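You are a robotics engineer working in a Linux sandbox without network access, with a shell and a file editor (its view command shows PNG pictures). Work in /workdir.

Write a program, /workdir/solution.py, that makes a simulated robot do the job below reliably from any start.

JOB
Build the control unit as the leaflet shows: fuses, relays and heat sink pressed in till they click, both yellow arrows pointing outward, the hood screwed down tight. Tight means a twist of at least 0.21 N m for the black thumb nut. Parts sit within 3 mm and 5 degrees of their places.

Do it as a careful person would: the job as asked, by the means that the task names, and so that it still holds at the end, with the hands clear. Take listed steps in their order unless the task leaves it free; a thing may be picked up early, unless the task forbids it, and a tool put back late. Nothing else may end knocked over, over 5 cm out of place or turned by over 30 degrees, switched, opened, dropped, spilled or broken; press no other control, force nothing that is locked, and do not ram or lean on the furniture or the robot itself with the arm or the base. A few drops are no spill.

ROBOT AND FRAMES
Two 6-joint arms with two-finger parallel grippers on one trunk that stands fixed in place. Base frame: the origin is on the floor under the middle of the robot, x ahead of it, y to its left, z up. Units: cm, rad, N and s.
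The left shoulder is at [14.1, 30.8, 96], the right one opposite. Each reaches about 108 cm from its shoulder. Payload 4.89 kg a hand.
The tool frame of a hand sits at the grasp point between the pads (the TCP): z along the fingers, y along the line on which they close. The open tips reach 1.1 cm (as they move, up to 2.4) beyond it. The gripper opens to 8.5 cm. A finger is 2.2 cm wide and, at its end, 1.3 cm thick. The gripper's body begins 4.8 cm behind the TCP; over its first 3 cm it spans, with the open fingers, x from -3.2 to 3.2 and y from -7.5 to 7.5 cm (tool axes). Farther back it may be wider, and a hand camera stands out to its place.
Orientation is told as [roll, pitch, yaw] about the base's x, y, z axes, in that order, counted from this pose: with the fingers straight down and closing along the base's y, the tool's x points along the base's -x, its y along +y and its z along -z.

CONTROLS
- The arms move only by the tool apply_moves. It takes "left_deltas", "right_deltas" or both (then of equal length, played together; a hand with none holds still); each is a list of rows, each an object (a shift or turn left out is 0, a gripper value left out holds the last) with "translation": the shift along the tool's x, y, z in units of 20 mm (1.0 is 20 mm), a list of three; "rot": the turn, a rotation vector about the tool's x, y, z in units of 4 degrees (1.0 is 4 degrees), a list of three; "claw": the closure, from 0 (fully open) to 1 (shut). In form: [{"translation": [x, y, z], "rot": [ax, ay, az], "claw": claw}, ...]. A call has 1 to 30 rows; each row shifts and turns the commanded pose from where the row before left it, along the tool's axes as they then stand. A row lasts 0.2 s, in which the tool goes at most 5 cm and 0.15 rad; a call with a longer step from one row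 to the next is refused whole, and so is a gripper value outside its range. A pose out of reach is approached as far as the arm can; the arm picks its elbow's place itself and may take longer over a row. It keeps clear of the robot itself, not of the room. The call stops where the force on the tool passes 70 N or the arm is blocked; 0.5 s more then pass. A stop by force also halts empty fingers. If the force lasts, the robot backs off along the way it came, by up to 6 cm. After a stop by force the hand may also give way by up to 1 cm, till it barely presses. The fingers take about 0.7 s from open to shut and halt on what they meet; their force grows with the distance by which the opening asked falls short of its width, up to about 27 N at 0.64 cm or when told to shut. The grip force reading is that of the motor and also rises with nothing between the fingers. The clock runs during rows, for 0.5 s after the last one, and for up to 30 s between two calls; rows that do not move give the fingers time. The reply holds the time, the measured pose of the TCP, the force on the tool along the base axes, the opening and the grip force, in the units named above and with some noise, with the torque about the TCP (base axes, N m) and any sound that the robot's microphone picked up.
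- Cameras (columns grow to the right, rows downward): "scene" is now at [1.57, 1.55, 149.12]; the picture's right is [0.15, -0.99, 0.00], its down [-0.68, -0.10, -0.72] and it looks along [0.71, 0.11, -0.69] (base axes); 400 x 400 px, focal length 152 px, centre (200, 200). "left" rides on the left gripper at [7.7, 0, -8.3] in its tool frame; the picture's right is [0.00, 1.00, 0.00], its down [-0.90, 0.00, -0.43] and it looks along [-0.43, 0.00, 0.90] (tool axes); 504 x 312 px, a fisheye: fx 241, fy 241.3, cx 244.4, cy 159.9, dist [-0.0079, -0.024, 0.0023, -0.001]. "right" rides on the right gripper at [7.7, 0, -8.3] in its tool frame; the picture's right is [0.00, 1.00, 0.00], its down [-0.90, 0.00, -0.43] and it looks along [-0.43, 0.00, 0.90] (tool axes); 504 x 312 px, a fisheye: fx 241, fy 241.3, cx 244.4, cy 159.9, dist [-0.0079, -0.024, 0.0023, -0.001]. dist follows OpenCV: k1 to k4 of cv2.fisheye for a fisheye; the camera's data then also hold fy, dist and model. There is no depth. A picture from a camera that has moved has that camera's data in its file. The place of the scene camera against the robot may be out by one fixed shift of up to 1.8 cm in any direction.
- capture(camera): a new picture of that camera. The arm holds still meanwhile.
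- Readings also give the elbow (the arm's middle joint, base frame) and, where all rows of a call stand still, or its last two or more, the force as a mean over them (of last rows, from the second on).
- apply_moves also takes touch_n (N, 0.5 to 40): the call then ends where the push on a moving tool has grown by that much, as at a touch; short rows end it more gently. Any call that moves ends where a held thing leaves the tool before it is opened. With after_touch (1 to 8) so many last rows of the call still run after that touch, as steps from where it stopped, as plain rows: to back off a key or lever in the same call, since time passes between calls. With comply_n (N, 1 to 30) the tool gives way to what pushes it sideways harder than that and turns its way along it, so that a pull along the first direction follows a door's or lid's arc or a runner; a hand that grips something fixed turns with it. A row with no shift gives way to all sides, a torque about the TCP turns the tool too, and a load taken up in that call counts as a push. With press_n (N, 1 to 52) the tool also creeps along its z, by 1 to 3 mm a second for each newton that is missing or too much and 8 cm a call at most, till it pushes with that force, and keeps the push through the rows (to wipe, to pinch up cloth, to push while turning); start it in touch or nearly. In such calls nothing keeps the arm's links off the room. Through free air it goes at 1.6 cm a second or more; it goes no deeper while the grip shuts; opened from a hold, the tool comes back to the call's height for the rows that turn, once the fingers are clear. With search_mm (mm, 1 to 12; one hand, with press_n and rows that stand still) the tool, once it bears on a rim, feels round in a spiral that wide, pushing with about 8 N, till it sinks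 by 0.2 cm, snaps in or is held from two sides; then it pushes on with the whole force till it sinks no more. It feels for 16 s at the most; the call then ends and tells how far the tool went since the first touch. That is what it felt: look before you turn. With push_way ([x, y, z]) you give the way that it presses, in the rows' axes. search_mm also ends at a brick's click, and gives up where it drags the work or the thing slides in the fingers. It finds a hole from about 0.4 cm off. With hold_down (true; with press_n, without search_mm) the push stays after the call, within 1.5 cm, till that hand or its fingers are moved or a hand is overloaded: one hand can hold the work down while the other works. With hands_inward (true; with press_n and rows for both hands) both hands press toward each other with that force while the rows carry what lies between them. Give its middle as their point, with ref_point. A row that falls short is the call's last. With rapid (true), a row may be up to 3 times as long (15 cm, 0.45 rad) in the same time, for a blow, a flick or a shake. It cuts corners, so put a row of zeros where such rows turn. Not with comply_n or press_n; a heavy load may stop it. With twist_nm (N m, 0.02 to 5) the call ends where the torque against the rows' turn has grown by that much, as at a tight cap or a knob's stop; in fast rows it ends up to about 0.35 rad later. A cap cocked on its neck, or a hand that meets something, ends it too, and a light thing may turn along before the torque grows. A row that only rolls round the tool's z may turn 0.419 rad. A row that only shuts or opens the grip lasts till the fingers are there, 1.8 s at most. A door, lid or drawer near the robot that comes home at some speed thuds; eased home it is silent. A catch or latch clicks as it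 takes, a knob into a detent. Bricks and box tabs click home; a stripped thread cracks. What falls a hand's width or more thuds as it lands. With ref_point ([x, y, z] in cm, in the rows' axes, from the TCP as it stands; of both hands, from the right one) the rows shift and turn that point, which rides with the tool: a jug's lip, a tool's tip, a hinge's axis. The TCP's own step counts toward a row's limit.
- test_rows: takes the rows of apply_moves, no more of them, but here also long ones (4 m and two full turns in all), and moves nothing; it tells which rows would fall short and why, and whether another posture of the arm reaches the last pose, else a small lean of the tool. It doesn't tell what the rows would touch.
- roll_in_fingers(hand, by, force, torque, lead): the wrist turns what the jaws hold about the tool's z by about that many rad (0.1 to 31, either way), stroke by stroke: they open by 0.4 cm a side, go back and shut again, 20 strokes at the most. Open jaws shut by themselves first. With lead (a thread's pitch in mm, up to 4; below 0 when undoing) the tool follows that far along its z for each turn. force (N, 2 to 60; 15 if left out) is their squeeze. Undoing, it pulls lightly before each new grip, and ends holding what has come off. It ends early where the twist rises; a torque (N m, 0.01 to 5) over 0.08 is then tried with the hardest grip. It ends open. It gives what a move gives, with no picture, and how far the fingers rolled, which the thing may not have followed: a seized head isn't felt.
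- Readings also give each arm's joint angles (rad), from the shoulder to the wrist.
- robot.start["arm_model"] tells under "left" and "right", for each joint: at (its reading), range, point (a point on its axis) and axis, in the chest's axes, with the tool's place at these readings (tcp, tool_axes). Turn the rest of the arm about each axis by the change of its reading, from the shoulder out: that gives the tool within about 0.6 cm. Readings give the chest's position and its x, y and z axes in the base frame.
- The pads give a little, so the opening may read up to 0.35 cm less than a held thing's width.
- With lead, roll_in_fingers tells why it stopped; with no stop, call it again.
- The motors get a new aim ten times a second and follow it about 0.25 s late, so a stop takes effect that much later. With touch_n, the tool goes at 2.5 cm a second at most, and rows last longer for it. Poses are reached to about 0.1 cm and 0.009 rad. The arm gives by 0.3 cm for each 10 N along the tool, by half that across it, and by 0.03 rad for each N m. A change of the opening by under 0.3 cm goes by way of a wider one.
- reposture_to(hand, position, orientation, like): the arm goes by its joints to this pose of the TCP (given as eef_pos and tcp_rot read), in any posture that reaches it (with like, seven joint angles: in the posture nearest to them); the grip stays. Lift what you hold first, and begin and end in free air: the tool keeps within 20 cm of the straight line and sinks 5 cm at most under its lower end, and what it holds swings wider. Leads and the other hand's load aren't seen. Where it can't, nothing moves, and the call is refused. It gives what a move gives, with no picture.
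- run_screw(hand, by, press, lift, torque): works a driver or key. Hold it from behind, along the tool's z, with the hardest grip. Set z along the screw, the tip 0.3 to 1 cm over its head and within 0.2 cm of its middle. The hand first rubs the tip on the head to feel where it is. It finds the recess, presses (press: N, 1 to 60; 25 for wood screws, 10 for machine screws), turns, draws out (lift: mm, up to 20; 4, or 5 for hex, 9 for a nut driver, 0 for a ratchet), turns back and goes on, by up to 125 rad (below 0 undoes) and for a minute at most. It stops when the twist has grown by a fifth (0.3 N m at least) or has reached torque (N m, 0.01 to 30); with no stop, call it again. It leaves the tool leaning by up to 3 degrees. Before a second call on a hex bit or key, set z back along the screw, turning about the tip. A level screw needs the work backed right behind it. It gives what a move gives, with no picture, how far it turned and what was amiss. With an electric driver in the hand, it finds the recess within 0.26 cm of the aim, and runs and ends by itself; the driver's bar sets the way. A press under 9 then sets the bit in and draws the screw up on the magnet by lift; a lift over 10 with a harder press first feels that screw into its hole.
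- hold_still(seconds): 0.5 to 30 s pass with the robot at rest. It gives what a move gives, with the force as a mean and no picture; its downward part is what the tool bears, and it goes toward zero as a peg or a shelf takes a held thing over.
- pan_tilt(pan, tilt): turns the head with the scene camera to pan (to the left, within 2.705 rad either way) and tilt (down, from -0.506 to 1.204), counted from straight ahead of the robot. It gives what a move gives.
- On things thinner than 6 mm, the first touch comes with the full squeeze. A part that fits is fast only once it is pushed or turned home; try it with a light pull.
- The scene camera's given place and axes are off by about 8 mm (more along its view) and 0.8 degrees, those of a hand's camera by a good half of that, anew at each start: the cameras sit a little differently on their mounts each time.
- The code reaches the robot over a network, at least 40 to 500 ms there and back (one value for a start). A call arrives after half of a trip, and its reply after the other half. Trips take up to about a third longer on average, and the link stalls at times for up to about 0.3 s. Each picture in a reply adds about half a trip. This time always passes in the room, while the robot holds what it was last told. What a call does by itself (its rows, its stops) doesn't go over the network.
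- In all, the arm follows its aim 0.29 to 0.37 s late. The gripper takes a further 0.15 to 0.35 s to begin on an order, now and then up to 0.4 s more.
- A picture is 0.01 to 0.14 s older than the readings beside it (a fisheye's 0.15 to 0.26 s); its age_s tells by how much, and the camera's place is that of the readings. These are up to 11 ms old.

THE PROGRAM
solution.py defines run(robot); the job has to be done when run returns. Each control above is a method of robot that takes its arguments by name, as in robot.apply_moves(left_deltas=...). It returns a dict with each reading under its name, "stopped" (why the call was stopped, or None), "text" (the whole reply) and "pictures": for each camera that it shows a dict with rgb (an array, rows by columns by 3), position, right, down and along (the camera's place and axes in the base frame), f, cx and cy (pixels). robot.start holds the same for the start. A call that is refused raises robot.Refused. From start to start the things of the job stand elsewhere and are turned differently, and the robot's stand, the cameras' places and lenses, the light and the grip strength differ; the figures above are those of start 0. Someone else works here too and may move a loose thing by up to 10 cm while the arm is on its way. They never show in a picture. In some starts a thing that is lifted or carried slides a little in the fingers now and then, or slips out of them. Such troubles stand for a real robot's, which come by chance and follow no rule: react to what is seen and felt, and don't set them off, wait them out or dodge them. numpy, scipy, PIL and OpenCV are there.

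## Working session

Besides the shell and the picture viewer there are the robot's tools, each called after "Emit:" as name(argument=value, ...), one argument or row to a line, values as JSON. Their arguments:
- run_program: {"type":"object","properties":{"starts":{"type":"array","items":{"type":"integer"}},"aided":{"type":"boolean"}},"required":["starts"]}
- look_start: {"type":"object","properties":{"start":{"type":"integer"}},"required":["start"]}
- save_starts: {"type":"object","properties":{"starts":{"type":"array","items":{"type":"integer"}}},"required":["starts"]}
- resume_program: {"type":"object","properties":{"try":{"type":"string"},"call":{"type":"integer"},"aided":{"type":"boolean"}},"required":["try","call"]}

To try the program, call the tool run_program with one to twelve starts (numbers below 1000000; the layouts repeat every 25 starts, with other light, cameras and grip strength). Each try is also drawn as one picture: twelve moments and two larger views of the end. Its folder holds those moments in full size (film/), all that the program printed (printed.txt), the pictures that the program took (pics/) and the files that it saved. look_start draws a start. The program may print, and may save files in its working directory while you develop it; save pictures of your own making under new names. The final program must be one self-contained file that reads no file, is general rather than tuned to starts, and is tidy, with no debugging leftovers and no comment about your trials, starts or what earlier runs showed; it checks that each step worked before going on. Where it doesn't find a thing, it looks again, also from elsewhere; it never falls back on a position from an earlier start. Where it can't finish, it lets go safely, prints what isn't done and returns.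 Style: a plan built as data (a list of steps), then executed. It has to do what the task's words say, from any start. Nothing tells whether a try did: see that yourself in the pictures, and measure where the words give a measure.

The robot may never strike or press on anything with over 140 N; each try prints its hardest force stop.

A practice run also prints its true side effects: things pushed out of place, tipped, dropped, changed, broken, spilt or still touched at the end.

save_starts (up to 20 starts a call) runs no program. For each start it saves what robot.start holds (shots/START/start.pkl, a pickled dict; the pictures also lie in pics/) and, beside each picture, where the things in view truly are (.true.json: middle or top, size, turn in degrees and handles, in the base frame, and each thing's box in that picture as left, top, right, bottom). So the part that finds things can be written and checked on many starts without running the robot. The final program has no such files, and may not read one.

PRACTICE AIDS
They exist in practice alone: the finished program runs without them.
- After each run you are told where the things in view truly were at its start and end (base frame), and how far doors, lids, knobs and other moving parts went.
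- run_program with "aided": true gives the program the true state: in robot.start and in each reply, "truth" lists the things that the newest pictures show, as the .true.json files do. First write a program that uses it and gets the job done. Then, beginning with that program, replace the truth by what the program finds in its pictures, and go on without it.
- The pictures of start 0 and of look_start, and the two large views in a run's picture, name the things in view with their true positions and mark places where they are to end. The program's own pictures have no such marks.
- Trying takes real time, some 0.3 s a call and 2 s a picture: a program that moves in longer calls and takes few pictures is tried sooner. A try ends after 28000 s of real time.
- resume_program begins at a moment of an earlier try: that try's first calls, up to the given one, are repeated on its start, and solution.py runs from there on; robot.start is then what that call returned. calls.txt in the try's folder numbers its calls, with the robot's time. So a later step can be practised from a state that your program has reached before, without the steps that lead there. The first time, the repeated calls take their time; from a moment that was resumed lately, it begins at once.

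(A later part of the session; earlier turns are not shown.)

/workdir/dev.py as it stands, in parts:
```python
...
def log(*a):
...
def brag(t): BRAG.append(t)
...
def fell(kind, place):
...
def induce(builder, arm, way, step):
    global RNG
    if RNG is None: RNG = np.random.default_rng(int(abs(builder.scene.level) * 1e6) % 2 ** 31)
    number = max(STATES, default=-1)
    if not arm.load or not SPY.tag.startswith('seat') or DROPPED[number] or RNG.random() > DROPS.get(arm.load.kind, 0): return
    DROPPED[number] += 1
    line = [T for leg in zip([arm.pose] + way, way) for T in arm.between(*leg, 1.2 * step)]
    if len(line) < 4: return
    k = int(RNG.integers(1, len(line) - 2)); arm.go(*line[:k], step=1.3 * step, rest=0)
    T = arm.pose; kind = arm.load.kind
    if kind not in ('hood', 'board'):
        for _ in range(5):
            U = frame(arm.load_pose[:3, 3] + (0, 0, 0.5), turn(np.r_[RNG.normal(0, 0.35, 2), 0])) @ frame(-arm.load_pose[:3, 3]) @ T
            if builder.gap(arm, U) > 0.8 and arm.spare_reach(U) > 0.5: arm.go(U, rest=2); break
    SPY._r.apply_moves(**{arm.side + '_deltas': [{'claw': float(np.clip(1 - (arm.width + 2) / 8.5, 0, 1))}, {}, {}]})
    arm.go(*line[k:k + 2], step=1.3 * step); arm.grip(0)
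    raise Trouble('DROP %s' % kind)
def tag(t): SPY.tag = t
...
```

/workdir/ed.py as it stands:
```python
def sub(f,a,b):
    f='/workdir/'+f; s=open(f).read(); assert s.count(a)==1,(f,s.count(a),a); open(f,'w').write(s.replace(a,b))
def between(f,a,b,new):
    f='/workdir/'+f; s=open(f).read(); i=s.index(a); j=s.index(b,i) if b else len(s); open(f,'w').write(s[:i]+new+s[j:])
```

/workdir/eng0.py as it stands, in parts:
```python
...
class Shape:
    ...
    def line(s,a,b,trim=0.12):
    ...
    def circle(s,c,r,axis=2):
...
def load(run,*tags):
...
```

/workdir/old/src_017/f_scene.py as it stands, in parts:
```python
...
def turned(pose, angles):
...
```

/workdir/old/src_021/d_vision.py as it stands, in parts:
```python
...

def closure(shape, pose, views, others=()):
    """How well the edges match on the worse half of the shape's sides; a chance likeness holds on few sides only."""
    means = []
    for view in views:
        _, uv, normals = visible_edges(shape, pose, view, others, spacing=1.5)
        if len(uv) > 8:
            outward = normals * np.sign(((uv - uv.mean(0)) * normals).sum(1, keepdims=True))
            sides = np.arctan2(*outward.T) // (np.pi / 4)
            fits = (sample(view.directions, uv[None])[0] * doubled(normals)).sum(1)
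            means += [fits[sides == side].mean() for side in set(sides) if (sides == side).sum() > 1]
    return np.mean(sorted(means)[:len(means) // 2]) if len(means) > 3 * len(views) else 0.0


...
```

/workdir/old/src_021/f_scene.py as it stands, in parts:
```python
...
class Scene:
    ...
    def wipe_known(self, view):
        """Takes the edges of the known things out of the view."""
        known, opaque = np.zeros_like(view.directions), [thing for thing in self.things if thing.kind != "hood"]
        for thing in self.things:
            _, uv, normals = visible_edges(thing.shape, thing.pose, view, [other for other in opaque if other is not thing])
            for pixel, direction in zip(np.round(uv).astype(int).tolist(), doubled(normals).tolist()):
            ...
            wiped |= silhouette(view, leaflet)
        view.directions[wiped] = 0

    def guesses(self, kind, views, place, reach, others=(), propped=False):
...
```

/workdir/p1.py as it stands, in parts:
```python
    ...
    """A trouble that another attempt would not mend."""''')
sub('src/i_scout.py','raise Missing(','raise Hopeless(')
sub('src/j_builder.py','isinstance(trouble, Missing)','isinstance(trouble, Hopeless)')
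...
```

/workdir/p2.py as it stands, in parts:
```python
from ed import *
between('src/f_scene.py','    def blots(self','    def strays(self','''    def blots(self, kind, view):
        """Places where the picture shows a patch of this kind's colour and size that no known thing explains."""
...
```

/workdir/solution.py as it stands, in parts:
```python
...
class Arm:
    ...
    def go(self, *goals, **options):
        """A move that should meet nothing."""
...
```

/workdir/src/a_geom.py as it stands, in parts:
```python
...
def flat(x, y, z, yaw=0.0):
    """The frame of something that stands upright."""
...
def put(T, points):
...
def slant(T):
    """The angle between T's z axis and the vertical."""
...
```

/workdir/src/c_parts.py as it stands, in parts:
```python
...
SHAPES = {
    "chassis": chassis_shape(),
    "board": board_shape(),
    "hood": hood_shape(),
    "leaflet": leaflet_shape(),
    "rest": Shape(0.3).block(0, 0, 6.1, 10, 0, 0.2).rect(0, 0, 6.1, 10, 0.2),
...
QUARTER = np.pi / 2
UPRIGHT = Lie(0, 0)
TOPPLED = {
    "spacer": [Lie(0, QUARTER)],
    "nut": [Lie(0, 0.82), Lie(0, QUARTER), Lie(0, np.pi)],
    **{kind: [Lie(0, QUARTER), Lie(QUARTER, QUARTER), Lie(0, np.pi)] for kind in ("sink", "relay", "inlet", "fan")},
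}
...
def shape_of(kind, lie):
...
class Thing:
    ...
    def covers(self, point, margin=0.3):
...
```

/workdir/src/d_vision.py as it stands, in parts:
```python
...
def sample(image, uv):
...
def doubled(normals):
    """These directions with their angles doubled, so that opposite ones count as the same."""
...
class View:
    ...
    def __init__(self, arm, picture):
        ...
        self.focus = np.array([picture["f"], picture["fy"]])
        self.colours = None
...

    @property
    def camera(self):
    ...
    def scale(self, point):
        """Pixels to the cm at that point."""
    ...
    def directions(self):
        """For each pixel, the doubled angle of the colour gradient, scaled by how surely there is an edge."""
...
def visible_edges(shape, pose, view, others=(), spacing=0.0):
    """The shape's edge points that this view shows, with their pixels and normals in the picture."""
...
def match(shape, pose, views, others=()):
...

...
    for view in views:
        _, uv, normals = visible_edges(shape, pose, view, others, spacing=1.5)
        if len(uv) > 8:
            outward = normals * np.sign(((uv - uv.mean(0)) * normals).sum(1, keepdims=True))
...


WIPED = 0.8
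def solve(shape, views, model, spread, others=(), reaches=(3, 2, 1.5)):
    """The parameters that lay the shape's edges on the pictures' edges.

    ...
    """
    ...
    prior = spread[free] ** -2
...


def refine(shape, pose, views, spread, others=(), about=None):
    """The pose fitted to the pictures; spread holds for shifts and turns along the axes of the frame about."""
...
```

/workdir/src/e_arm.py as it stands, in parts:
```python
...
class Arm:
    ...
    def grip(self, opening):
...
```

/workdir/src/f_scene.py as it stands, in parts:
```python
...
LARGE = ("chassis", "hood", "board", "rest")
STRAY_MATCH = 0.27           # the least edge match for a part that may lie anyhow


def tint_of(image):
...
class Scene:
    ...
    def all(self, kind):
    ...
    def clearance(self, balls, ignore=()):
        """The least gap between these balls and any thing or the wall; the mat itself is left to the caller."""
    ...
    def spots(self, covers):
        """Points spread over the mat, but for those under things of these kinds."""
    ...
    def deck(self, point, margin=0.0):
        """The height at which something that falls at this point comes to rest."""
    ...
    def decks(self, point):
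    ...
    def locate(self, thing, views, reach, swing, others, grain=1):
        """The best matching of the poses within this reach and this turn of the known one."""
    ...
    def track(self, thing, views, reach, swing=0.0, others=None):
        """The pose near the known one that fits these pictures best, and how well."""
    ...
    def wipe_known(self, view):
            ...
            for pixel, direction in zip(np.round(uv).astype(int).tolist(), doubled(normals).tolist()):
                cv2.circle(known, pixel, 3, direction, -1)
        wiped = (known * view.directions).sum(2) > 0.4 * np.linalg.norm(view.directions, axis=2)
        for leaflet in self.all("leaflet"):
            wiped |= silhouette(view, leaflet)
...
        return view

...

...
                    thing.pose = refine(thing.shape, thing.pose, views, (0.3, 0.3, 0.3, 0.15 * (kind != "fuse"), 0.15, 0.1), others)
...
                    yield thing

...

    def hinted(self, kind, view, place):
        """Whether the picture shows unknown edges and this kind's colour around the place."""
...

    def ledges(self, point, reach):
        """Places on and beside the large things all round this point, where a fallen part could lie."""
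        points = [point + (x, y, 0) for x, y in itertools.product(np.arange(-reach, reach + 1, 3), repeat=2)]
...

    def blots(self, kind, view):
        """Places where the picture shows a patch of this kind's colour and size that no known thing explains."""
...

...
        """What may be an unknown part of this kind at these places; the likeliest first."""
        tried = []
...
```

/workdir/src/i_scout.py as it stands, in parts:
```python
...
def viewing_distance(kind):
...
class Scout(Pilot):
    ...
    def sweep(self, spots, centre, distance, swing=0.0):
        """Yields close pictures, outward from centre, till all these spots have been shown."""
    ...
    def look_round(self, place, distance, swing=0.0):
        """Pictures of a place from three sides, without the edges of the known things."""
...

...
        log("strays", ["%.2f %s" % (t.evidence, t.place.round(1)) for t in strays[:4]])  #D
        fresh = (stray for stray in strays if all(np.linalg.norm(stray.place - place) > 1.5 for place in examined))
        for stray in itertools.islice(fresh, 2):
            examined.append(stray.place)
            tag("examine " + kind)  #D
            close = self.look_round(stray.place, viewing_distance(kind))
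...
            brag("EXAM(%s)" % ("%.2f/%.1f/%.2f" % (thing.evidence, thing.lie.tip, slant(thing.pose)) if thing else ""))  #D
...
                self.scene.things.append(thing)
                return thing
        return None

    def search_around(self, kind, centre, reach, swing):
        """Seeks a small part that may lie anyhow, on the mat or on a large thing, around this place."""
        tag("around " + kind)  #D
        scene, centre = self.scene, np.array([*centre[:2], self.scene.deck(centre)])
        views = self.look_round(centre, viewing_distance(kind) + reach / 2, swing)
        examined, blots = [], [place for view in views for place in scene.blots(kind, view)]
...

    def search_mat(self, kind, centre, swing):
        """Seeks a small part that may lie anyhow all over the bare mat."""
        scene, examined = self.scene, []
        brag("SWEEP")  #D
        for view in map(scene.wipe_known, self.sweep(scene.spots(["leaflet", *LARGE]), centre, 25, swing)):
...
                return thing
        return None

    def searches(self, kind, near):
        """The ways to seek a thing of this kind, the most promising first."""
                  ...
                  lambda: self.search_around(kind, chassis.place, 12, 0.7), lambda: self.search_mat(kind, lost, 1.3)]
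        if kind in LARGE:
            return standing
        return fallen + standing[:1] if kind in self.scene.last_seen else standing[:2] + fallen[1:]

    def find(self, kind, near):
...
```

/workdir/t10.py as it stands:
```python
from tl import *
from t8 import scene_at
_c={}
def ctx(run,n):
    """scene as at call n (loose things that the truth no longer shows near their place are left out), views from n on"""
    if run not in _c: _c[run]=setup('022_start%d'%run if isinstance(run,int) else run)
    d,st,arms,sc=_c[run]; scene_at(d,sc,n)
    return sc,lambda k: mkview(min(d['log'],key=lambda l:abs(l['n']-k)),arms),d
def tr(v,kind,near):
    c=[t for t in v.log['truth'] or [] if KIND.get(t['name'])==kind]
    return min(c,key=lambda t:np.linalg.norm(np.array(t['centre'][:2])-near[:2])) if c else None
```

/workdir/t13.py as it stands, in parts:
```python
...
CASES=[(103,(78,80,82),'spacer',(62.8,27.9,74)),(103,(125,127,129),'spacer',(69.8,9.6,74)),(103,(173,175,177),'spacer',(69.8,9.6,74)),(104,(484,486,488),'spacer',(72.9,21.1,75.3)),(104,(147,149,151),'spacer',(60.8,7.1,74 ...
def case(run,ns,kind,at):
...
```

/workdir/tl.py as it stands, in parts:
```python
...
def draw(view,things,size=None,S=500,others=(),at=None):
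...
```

View /tmp/a.png

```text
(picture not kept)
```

```bash
cd /workdir; cat > p3.py <<'E'
from ed import *
between('src/d_vision.py','def closure(','def solve(','''def conviction(shape, pose, views, others=()):
    """How well the edges match, on all of the shape's sides and on the worse half of them: a chance likeness holds on few only."""
    sums, counts = [], []
    for view in views:
        _, uv, normals = visible_edges(shape, pose, view, others, spacing=1.5)
        if len(uv) > 8:
            outward = normals * np.sign(((uv - uv.mean(0)) * normals).sum(1, keepdims=True))
            sides = (np.arctan2(*outward.T) // (np.pi / 4) % 8).astype(int)
            sums += [*np.bincount(sides, (sample(view.directions, uv[None])[0] * doubled(normals)).sum(1))]
            counts += [*np.bincount(sides, 1 - WIPED * sample(view.wiped, uv[None])[0])]
    means = np.sort([total / count for total, count in zip(sums, counts) if count > 1.5])
    return (sum(sums) / (sum(counts) + 10) + means[:len(means) // 2].mean()) / 2 if len(means) > 3 * len(views) else 0.0


WIPED = 0.8
''')
sub('src/d_vision.py','''        self.colours = None

''','''        self.colours = None
        self.wiped = None             # where the edges of known things have been taken out

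''')
sub('src/f_scene.py','''        view.directions[wiped] = 0
''','''        view.directions[wiped], view.wiped = 0, np.float32(wiped)
''')
between('src/f_scene.py','    def guesses(self','    def hinted(self','''    def borne(self, thing):
        """Whether the thing rests on something without being inside it."""
        points = put(thing.pose, thing.shape.points)
        gap = min(self.clearance(np.c_[points, np.zeros(len(points))]), points[:, 2].min() - self.level)
        balls = np.c_[put(thing.pose, thing.shape.balls[:, :3]), thing.shape.balls[:, 3]]
        return gap > -0.35 and min(gap, self.clearance(balls)) < 0.3

    def guesses(self, kind, views, place, reach, lift=0.0):
        """For each way in which such a part can lie, the poses near place that fit the pictures best. With a lift it may be propped up."""
        others = [thing for thing in self.things if thing.covers(place, 4)]
        for lie in [UPRIGHT] + TOPPLED.get(kind, []):
            rough = Thing(kind, flat(*place[:2], place[2] + lift - shape_of(kind, lie).bottom), lie)
            for pose in turned(self.locate(rough, views, reach, np.pi, others, 2.5), np.arange(0, rough.period or 1, QUARTER)):
                thing = rough.at(self.track(rough.at(pose), views, 0.2, 0.12, others)[0])
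                for _ in range(2 if lift else 0):
                    thing.pose = refine(thing.shape, thing.pose, views, (0.3, 0.3, 0.3, 0.15 * (kind != "fuse"), 0.15, 0.1), others)
                thing.evidence = conviction(thing.shape, thing.pose, views, others) - (0.04 if lift else 0)
                thing.detail = views[0].scale(thing.place)
                if self.borne(thing):
                    yield thing

    def best_guess(self, kind, views, place, reach, propped):
        """The part that these pictures show near place, if any is at all likely."""
        beside = any(thing.covers(place, SHAPES[kind].extent.max()) for thing in self.things)
        lifts = (0, 0.3, 0.8, 1.3) if propped and beside else (0,)
        found = [thing for z in self.decks(place) for lift in lifts for thing in self.guesses(kind, views, np.r_[place[:2], z], reach, lift)]
        return max((thing for thing in found if thing.evidence > 0.6 * STRAY_MATCH), key=lambda thing: thing.evidence, default=None)

''')
between('src/f_scene.py','    def ledges(self','    def blots(self','''    def ledges(self, point, reach):
        """Places on and beside the large things all round this point, where a fallen part could lie."""
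        points = [point + (x, y, 0) for x, y in itertools.product(np.arange(-reach, reach + 1, 3), repeat=2)]
        return [np.r_[point[:2], self.deck(point, 1)] for point in points if self.deck(point, 2) > self.level]

''')
between('src/f_scene.py','    def strays(self',None,'''    def strays(self, kind, views, places, reach, propped):
        """What may be an unknown part of this kind at these places; the likeliest first."""
        tried = []
        for place in places:
            if all(np.linalg.norm((place - other)[:2]) > 0.7 for other in tried):
                if sum(self.hinted(kind, view, place) for view in views) > len(views) / 2.5:
                    tried.append(place)
        found = (self.best_guess(kind, views, place, reach, propped) for place in tried)
        return sorted(filter(None, found), key=lambda thing: -thing.evidence)
''')
between('src/i_scout.py','    def examine(self','    def searches(self','''    def examine(self, kind, strays, examined):
        """Takes a closer look at the best of these guesses that are new; gives the part, or None."""
        log("strays", ["%.2f %s" % (t.evidence, t.place.round(1)) for t in strays[:4]])  #D
        fresh = (stray for stray in strays if all(np.linalg.norm(stray.place - place) > 1.5 for place in examined))
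        for stray in itertools.islice(fresh, 2):
            examined.append(stray.place)
            tag("examine " + kind)  #D
            close = self.look_round(stray.place, viewing_distance(kind))
            thing = self.scene.best_guess(kind, close, stray.place, 1.2, True) if len(close) > 1 else None
            brag("EXAM(%s)" % ("%.2f/%.1f/%.2f" % (thing.evidence, thing.lie.tip, slant(thing.pose)) if thing else ""))  #D
            log("identify", thing and (thing.evidence, thing.place, thing.lie, slant(thing.pose)), fell(kind, stray.place))  #D
            if thing and thing.evidence > STRAY_MATCH:
                self.scene.things.append(thing)
                return thing
        return None

    def search_around(self, kind, centre, reach, swing):
        """Seeks a small part that may lie anyhow, on the mat or on a large thing, around this place."""
        tag("around " + kind)  #D
        scene, centre = self.scene, np.array([*centre[:2], self.scene.deck(centre)])
        views = self.look_round(centre, viewing_distance(kind) + reach / 2, swing)
        examined, blots = [], [place for view in views for place in scene.blots(kind, view)]
        return (self.examine(kind, scene.strays(kind, views, blots, 1.0, True), examined)
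                or self.examine(kind, scene.strays(kind, views, scene.ledges(centre, reach), 1.7, False), examined))

    def search_mat(self, kind, centre, swing):
        """Seeks a small part that may lie anyhow all over the bare mat."""
        scene, examined = self.scene, []
        brag("SWEEP")  #D
        for view in map(scene.wipe_known, self.sweep(scene.spots(["leaflet", *LARGE]), centre, 25, swing)):
            blots = [place for place in scene.blots(kind, view) if scene.deck(place) == scene.level]
            if thing := self.examine(kind, scene.strays(kind, [view], blots, 1.0, False), examined):
                return thing
        return None

''')
E
python p3.py
cat > t14.py <<'E'
from t13 import *
import t13, tl
for W in (0.8,):
  ims=[]
  for c in CASES:
    sc,vs,kind,at=case(*c); t0=time.time()
    b=[p for v in vs for p in sc.blots(kind,v)]
    s=sc.strays(kind,vs,b,1.0,True); t1=time.time()
    f=lambda s:['%.2f %s s%.2f d%.1f z%.1f'%(t.evidence,'T' if t.lie.tip else 'U',slant(t.pose),np.linalg.norm(t.place[:2]-at[:2]),t.place[2]) for t in s[:5]]
    print(c[:2],len(b),'%.1fs'%(t1-t0),f(s))
    s2=sc.strays(kind,vs,sc.ledges(at,9),1.7,False)
    print('     ledges %.1fs'%(time.time()-t1),f(s2),flush=True)
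E
timeout 560 python t14.py
```

```text
(103, (78, 80, 82)) 13 12.3s ['0.56 U s0.00 d0.0 z74.0', '0.22 T s0.00 d13.9 z74.7']
     ledges 4.8s ['0.16 T s0.00 d12.8 z74.7']
(103, (125, 127, 129)) 10 12.1s ['0.29 T s0.00 d0.0 z74.0']
     ledges 6.7s []
(103, (173, 175, 177)) 14 16.0s ['0.37 T s0.00 d0.1 z74.0']
     ledges 9.2s []
(104, (484, 486, 488)) 19 31.5s ['0.32 T s0.00 d0.2 z74.6', '0.30 T s0.00 d0.1 z74.6']
     ledges 18.1s ['0.32 T s0.00 d0.2 z74.6', '0.19 T s0.00 d3.3 z74.0', '0.17 U s0.00 d4.2 z74.0']
(104, (147, 149, 151)) 11 12.2s ['0.35 T s0.00 d0.1 z74.0']
     ledges 0.0s []
(109, (201, 203, 205)) 24 54.7s []
     ledges 22.2s []
```

```bash
cd /workdir; cat > t15.py <<'E'
from t13 import *
sc,vs,kind,at=case(*CASES[5])
print(sc.decks(at),[ (t.kind,t.place.round(2)) for t in sc.things if t.covers(at,4)])
b0=sc.borne; 
def bb(t):
    points = put(t.pose, t.shape.points)
    t.gap=min(sc.clearance(np.c_[points, np.zeros(len(points))]), points[:, 2].min() - sc.level); return True
sc.borne=bb
others=[t for t in sc.things if t.covers(at,4)]
res=[]
for z in sc.decks(at):
  for lift in (0,0.3,0.8,1.3):
    for t in sc.guesses(kind,vs,np.r_[at[:2],z],1.0,lift):
        print('%.1f'%z,lift,'%.2f m %.2f gap %.2f'%(t.evidence,match(t.shape,t.pose,vs,others),t.gap),t.place.round(2),'%.2f'%slant(t.pose)); res.append(t)
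t=max(res,key=lambda t:t.evidence)
_,V,_=ctx(109,201); raw=[V(n) for n in CASES[5][1]]
for v in raw: v.wiped=np.zeros(v.image.shape[:2],np.float32)
print('raw',conviction(t.shape,t.pose,raw,others),match(t.shape,t.pose,raw,others))
ims=[]
for v in vs:
    a=draw(v,[t],S=400,size=35); rgb=v.data['rgb']; e=np.uint8(np.linalg.norm(v.directions,axis=2)*255); v.data=dict(v.data,rgb=np.dstack([e,e,np.maximum(e,np.uint8(v.wiped*120))]))
    ims.append(np.vstack([a,draw(v,[t],S=400,size=35)]))
cv2.imwrite('/tmp/a.png',np.hstack(ims)[...,::-1])
E
timeout 560 python t15.py
```

```text
{np.float64(74.7244099509759), np.float64(76.0844099509759)} [('chassis', array([ 80.35, -31.35,  74.09])), ('spacer', array([ 87.42, -32.76,  74.72])), ('board', array([ 80.35, -31.35,  75.92]))]
74.7 0 -0.07 m 0.04 gap -0.01 [ 84.81 -29.03  75.22] 0.00
74.7 0 0.00 m 0.16 gap -0.01 [ 84.61 -28.81  75.22] 0.00
74.7 0.3 -0.06 m 0.07 gap -0.14 [ 84.95 -29.15  75.75] 0.02
74.7 0.3 -0.04 m 0.09 gap 0.04 [ 84.64 -28.84  75.35] 0.02
74.7 0.8 -0.05 m 0.09 gap -0.14 [ 85.02 -29.21  75.85] 0.01
74.7 0.8 0.01 m 0.08 gap -0.08 [ 84.69 -29.17  75.98] 0.02
74.7 1.3 -0.04 m 0.11 gap -0.05 [ 83.71 -30.88  76.67] 0.12
74.7 1.3 -0.09 m 0.03 gap -0.14 [ 83.53 -31.03  76.47] 0.25
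76.1 0 0.05 m 0.12 gap -0.09 [ 84.56 -30.18  76.58] 0.00
76.1 0 -0.05 m -0.00 gap -0.09 [ 84.15 -30.12  76.58] 0.00
76.1 0.3 0.13 m 0.26 gap 0.07 [ 84.51 -30.03  77.1 ] 0.02
76.1 0.3 -0.12 m -0.01 gap -0.13 [ 84.1  -30.27  76.61] 0.11
76.1 0.8 0.14 m 0.26 gap 0.06 [ 84.51 -30.03  77.1 ] 0.02
76.1 0.8 -0.10 m -0.01 gap 0.14 [ 84.52 -30.34  77.12] 0.29
76.1 1.3 0.05 m 0.14 gap 0.33 [ 84.45 -29.85  77.67] 0.16
76.1 1.3 -0.12 m -0.02 gap 0.66 [ 84.11 -30.06  77.71] 0.00
raw 0.26544528016113167 0.4503078782156612
```

View /tmp/a.png

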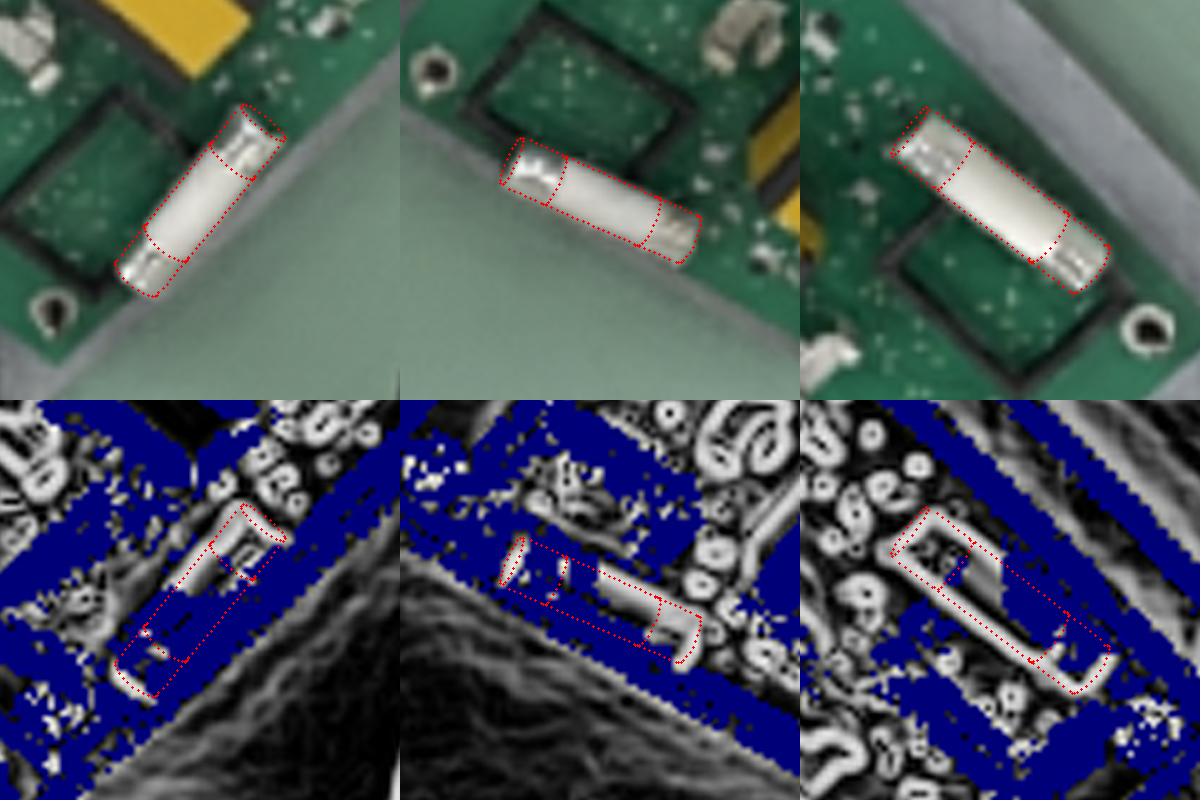

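```bash
cd /workdir; cat > p4.py <<'E'
from ed import *
between('src/d_vision.py','def conviction(','def solve(','''def conviction(shape, pose, views, others=()):
    """How well the edges match, on all of the shape's sides and on the worse half of them: a chance likeness holds on few only.

    Edges inside the outline count less, and so do those that fall on the edges of known things.
    """
    sums, counts = [], []
    for view in views:
        _, uv, normals = visible_edges(shape, pose, view, others, spacing=1.5)
        if len(uv) > 8:
            outward = normals * np.sign(((uv - uv.mean(0)) * normals).sum(1, keepdims=True))
            sides = (np.arctan2(*outward.T) // (np.pi / 4) % 8).astype(int)
            weights = np.where((uv @ outward.T).max(0) - (uv * outward).sum(1) < 1.5, 1, INNER)
            sums += [*np.bincount(sides, weights * (sample(view.directions, uv[None])[0] * doubled(normals)).sum(1))]
            counts += [*np.bincount(sides, weights * (1 - WIPED * sample(view.wiped, uv[None])[0]))]
    means = np.sort([total / count for total, count in zip(sums, counts) if count > 1.5])
    return (sum(sums) / (sum(counts) + 10) + means[:len(means) // 2].mean()) / 2 if len(means) > 3 * len(views) else 0.0


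WIPED, INNER, RAD, COS = 0.8, 0.3, 3, 0.4
''')
sub('src/f_scene.py','cv2.circle(known, pixel, 3, direction, -1)','cv2.circle(known, pixel, RAD, direction, -1)')
sub('src/f_scene.py','.sum(2) > 0.4 * np.linalg.norm(view.directions, axis=2)','.sum(2) > COS * np.linalg.norm(view.directions, axis=2)')
sub('src/f_scene.py','''            for pose in turned(self.locate(rough, views, reach, np.pi, others, 2.5), np.arange(0, rough.period or 1, QUARTER)):
                thing = rough.at(self.track(rough.at(pose), views, 0.2, 0.12, others)[0])
''','''            rough.pose = self.locate(rough, views, reach, np.pi, others, 2.5)
            if match(rough.shape, rough.pose, views, others) < 0.08:
                continue
            squat = np.ptp(rough.shape.extent[:2]) < 0.5
            for pose in turned(rough.pose, np.arange(0, rough.period or 1, QUARTER if squat else np.pi)):
                thing = rough.at(self.track(rough.at(pose), views, 0.2, 0.12, others)[0])
''')
E
python p4.py
cat > t16.py <<'E'
from t13 import *
import t13, tl, t10
# collect candidate things once, then rescore under different settings
G=conviction.__globals__
G['STRAY_MATCH']=0.1
cands=[]
for c in CASES:
    sc,vs,kind,at=case(*c); t0=time.time()
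    b=[p for v in vs for p in sc.blots(kind,v)]
    s=sc.strays(kind,vs,b,1.0,True)+sc.strays(kind,vs,sc.ledges(at,9),1.7,False); cands.append(s); print(c[:2],len(s),'%.0fs'%(time.time()-t0),flush=True)
for W,I,R,C in ((0.8,0.3,3,0.4),(1,0.3,3,0.4),(0.5,0.3,3,0.4),(0.8,0.15,3,0.4),(0.8,0.3,2,0.4),(0.8,0.3,2,0.7),(0.8,0.3,3,0.7),(0.5,0.3,2,0.7),(0,0.3,0,2)):
    G.update(WIPED=W,INNER=I,RAD=R,COS=C); out=[]
    for c,s in zip(CASES,cands):
        sc,vs,kind,at=case(*c)
        e=[(conviction(t.shape,t.pose,vs,[o for o in sc.things if o.covers(t.place,4)]),np.linalg.norm(t.place[:2]-at[:2])<0.6) for t in s]
        out.append('%.2f/%.2f'%(max([x for x,ok in e if ok]+[0]),max([x for x,ok in e if not ok]+[0])))
    print(W,I,R,C,out,flush=True)
E
timeout 570 python t16.py
```

```text
(103, (78, 80, 82)) 8 8s
(103, (125, 127, 129)) 8 7s
(103, (173, 175, 177)) 9 15s
(104, (484, 486, 488)) 17 40s
(104, (147, 149, 151)) 3 8s
(109, (201, 203, 205)) 5 37s
0.8 0.3 3 0.4 ['0.52/0.26', '0.39/0.16', '0.39/0.16', '0.35/0.20', '0.42/0.08', '0.25/0.14']
1 0.3 3 0.4 ['0.52/0.36', '0.39/0.17', '0.39/0.18', '0.41/0.23', '0.42/0.08', '0.32/0.16']
0.5 0.3 3 0.4 ['0.52/0.15', '0.39/0.13', '0.39/0.14', '0.30/0.20', '0.42/0.07', '0.21/0.12']
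0.8 0.15 3 0.4 ['0.50/0.27', '0.39/0.17', '0.40/0.17', '0.37/0.28', '0.44/0.08', '0.34/0.16']
0.8 0.3 2 0.4 ['0.52/0.13', '0.39/0.13', '0.39/0.15', '0.41/0.21', '0.42/0.06', '0.27/0.14']
0.8 0.3 2 0.7 ['0.52/0.12', '0.39/0.13', '0.39/0.15', '0.41/0.21', '0.42/0.05', '0.26/0.14']
0.8 0.3 3 0.7 ['0.52/0.19', '0.39/0.16', '0.39/0.16', '0.37/0.20', '0.42/0.07', '0.25/0.14']
0.5 0.3 2 0.7 ['0.52/0.11', '0.39/0.12', '0.39/0.13', '0.38/0.21', '0.42/0.05', '0.22/0.13']
0 0.3 0 2 ['0.52/0.13', '0.39/0.12', '0.39/0.18', '0.41/0.25', '0.42/0.00', '0.37/0.17']
```

```bash
cd /workdir; cat > p5.py <<'E'
from ed import *
sub('src/d_vision.py','''

WIPED, INNER, RAD, COS = 0.8, 0.3, 3, 0.4
''','''

''')
sub('src/d_vision.py','< 1.5, 1, INNER)','< 1.5, 1, 0.2)')
sub('src/d_vision.py','(1 - WIPED * sample','(1 - 0.8 * sample')
sub('src/f_scene.py','pixel, RAD, direction','pixel, 2, direction')
sub('src/f_scene.py','> COS * np','> 0.4 * np')
between('src/f_scene.py','    def guesses(self','    def hinted(self','''    def guesses(self, kind, views, place, reach, lift, others):
        """For each way in which such a part can lie, the poses near place that fit the pictures best. With a lift it may be propped up."""
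        for lie in [UPRIGHT] + TOPPLED.get(kind, []):
            rough = Thing(kind, flat(*place[:2], place[2] + lift - shape_of(kind, lie).bottom), lie)
            rough.pose = self.locate(rough, views, reach, np.pi, others, 2.5)
            if match(rough.shape, rough.pose, views, others) < 0.08:
                continue
            squat = np.ptp(rough.shape.extent[:2]) < 0.5
            for pose in turned(rough.pose, np.arange(0, rough.period or 1, QUARTER if squat else np.pi)):
                thing = rough.at(self.track(rough.at(pose), views, 0.2, 0.12, others)[0])
                for _ in range(2 if lift else 0):
                    thing.pose = refine(thing.shape, thing.pose, views, (0.3, 0.3, 0.3, 0.15 * (kind != "fuse"), 0.15, 0.1), others)
                thing.evidence, thing.detail = conviction(thing.shape, thing.pose, views, others), views[0].scale(thing.place)
                if thing.evidence > 0.6 * STRAY_MATCH and self.borne(thing):
                    yield thing

    def best_guess(self, kind, views, place, reach, propped):
        """The part that these pictures show near place, if any is at all likely."""
        size = SHAPES[kind].extent.max()
        others = [thing for thing in self.things if thing.covers(place, size + 3)]
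        lifts = PROPS if propped and any(thing.covers(place, size) for thing in others) else (0,)
        found = {thing: thing.evidence + match(thing.shape, thing.pose, views, others) - (0.08 if lift else 0)
                 for z, lift in itertools.product(self.decks(place), lifts)
                 for thing in self.guesses(kind, views, np.r_[place[:2], z], reach, lift, others)}
        return max(found, key=found.get, default=None)

''')
sub('src/f_scene.py','''STRAY_MATCH = 0.27           # the least edge match for a part that may lie anyhow
''','''STRAY_MATCH = 0.27           # the least edge match for a part that may lie anyhow
PROPS = (0, 0.4, 1.1, 1.8)   # heights above a surface at which a part that is propped up is sought
''')
sub('src/i_scout.py','self.scene.best_guess(kind, close, stray.place, 1.2, True)','self.scene.best_guess(kind, close, stray.place, 5 if kind in LARGE else 1.2, True)')
sub('src/i_scout.py','''        if kind in LARGE:
            return standing
''','''        if kind in LARGE:
            on_unit = kind in self.scene.last_seen and chassis.covers(lost, 5)
            return [lambda: self.examine(kind, [Thing(kind, flat(*lost))], [])] * on_unit + standing
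''')
sub('dev.py','k = int(RNG.integers(1, len(line) - 2));','k = int(RNG.integers(1 if RNG.random() < 0.25 and arm.load.kind not in LARGE else max(1, len(line) - 7), len(line) + 1));')
sub('dev.py','RNG.normal(0, 0.35, 2)','RNG.normal(0, 0.2, 2)')
sub('dev.py',"arm.go(*line[k:k + 2], step=1.3 * step); arm.grip(0)","arm.go(*line[k:k + 1], step=1.3 * step); arm.grip(0)")
E
python p5.py; timeout 300 python t14.py
cat > exp.txt <<'E'
{
 103: dict(stop=7, drops=dict(spacer=1, fuse=1)), 104: dict(stop=7, drops=dict(spacer=1, fuse=1)), 100: dict(stop=7, drops=dict(spacer=1, fuse=1)),
 102: dict(stop=7, drops=dict(spacer=1, fuse=1)), 114: dict(stop=7, drops=dict(spacer=1, fuse=1)),
 105: dict(only=['inlet','fan','hood','nut'], drops=dict(hood=1, nut=1)), 106: dict(only=['inlet','fan','hood','nut'], drops=dict(nut=1, hood=1)),
 108: dict(stop=8, drops=dict(fuse=1, board=1)), 109: dict(stop=10, drops=dict(fuse=1, relay=1))}
E
python build.py exp=exp.txt wall=1700
```

```text
(103, (78, 80, 82)) 13 6.5s ['0.51 U s0.00 d0.0 z74.0']
     ledges 4.0s []
(103, (125, 127, 129)) 10 5.8s ['0.39 T s0.00 d0.0 z74.0']
     ledges 3.1s []
(103, (173, 175, 177)) 14 8.9s ['0.39 T s0.00 d0.1 z74.0']
     ledges 7.3s ['0.19 T s0.00 d10.3 z74.7']
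(104, (484, 486, 488)) 19 19.6s ['0.42 T s0.00 d0.1 z74.6', '0.41 T s0.00 d0.2 z74.6']
     ledges 17.9s ['0.41 T s0.00 d0.2 z74.6', '0.28 T s0.00 d3.3 z74.0', '0.18 U s0.00 d4.2 z74.0', '0.17 T s0.00 d4.4 z74.6']
(104, (147, 149, 151)) 11 7.3s ['0.44 T s0.00 d0.1 z74.0']
     ledges 0.0s []
(109, (201, 203, 205)) 24 24.3s ['0.35 U s0.02 d0.1 z77.1']
     ledges 12.7s []
103 [-0.7, -0.6, 0.6, 0.5, 0.3, 0.8, 35, 48, 102, 55, 9, 99]
104 [-0.4, -0.2, 0.5, 0.4, 0.2, 0.8, 48, 44, 101, 56, 2, 99]
100 [-0.7, -0.4, 0.6, 0.5, 0.3, 0.7, 40, 52, 101, 56, 6, 104]
102 [0.5, 0.5, -0.5, -0.4, -0.3, 0.9, 63, 0, 101, 40, -46, 99]
114 [0.5, 0.4, -0.3, -0.2, -0.3, 0.8, 56, -3, 105, 49, -43, 105]
105 [-0.5, -0.0, 0.4, 0.2, 0.2, 0.8, 54, 53, 105, 55, -9, 106]
106 [-0.3, -0.0, 0.4, 0.4, 0.1, 0.6, 54, 41, 106, 61, -4, 101]
108 [-0.6, -0.3, 0.4, 0.3, 0.2, 0.8, 43, 49, 105, 56, -5, 109]
109 [0.4, 0.3, -0.3, 0.2, -0.3, 0.9, 56, 7, 104, 64, -49, 104]
2101 lines
```

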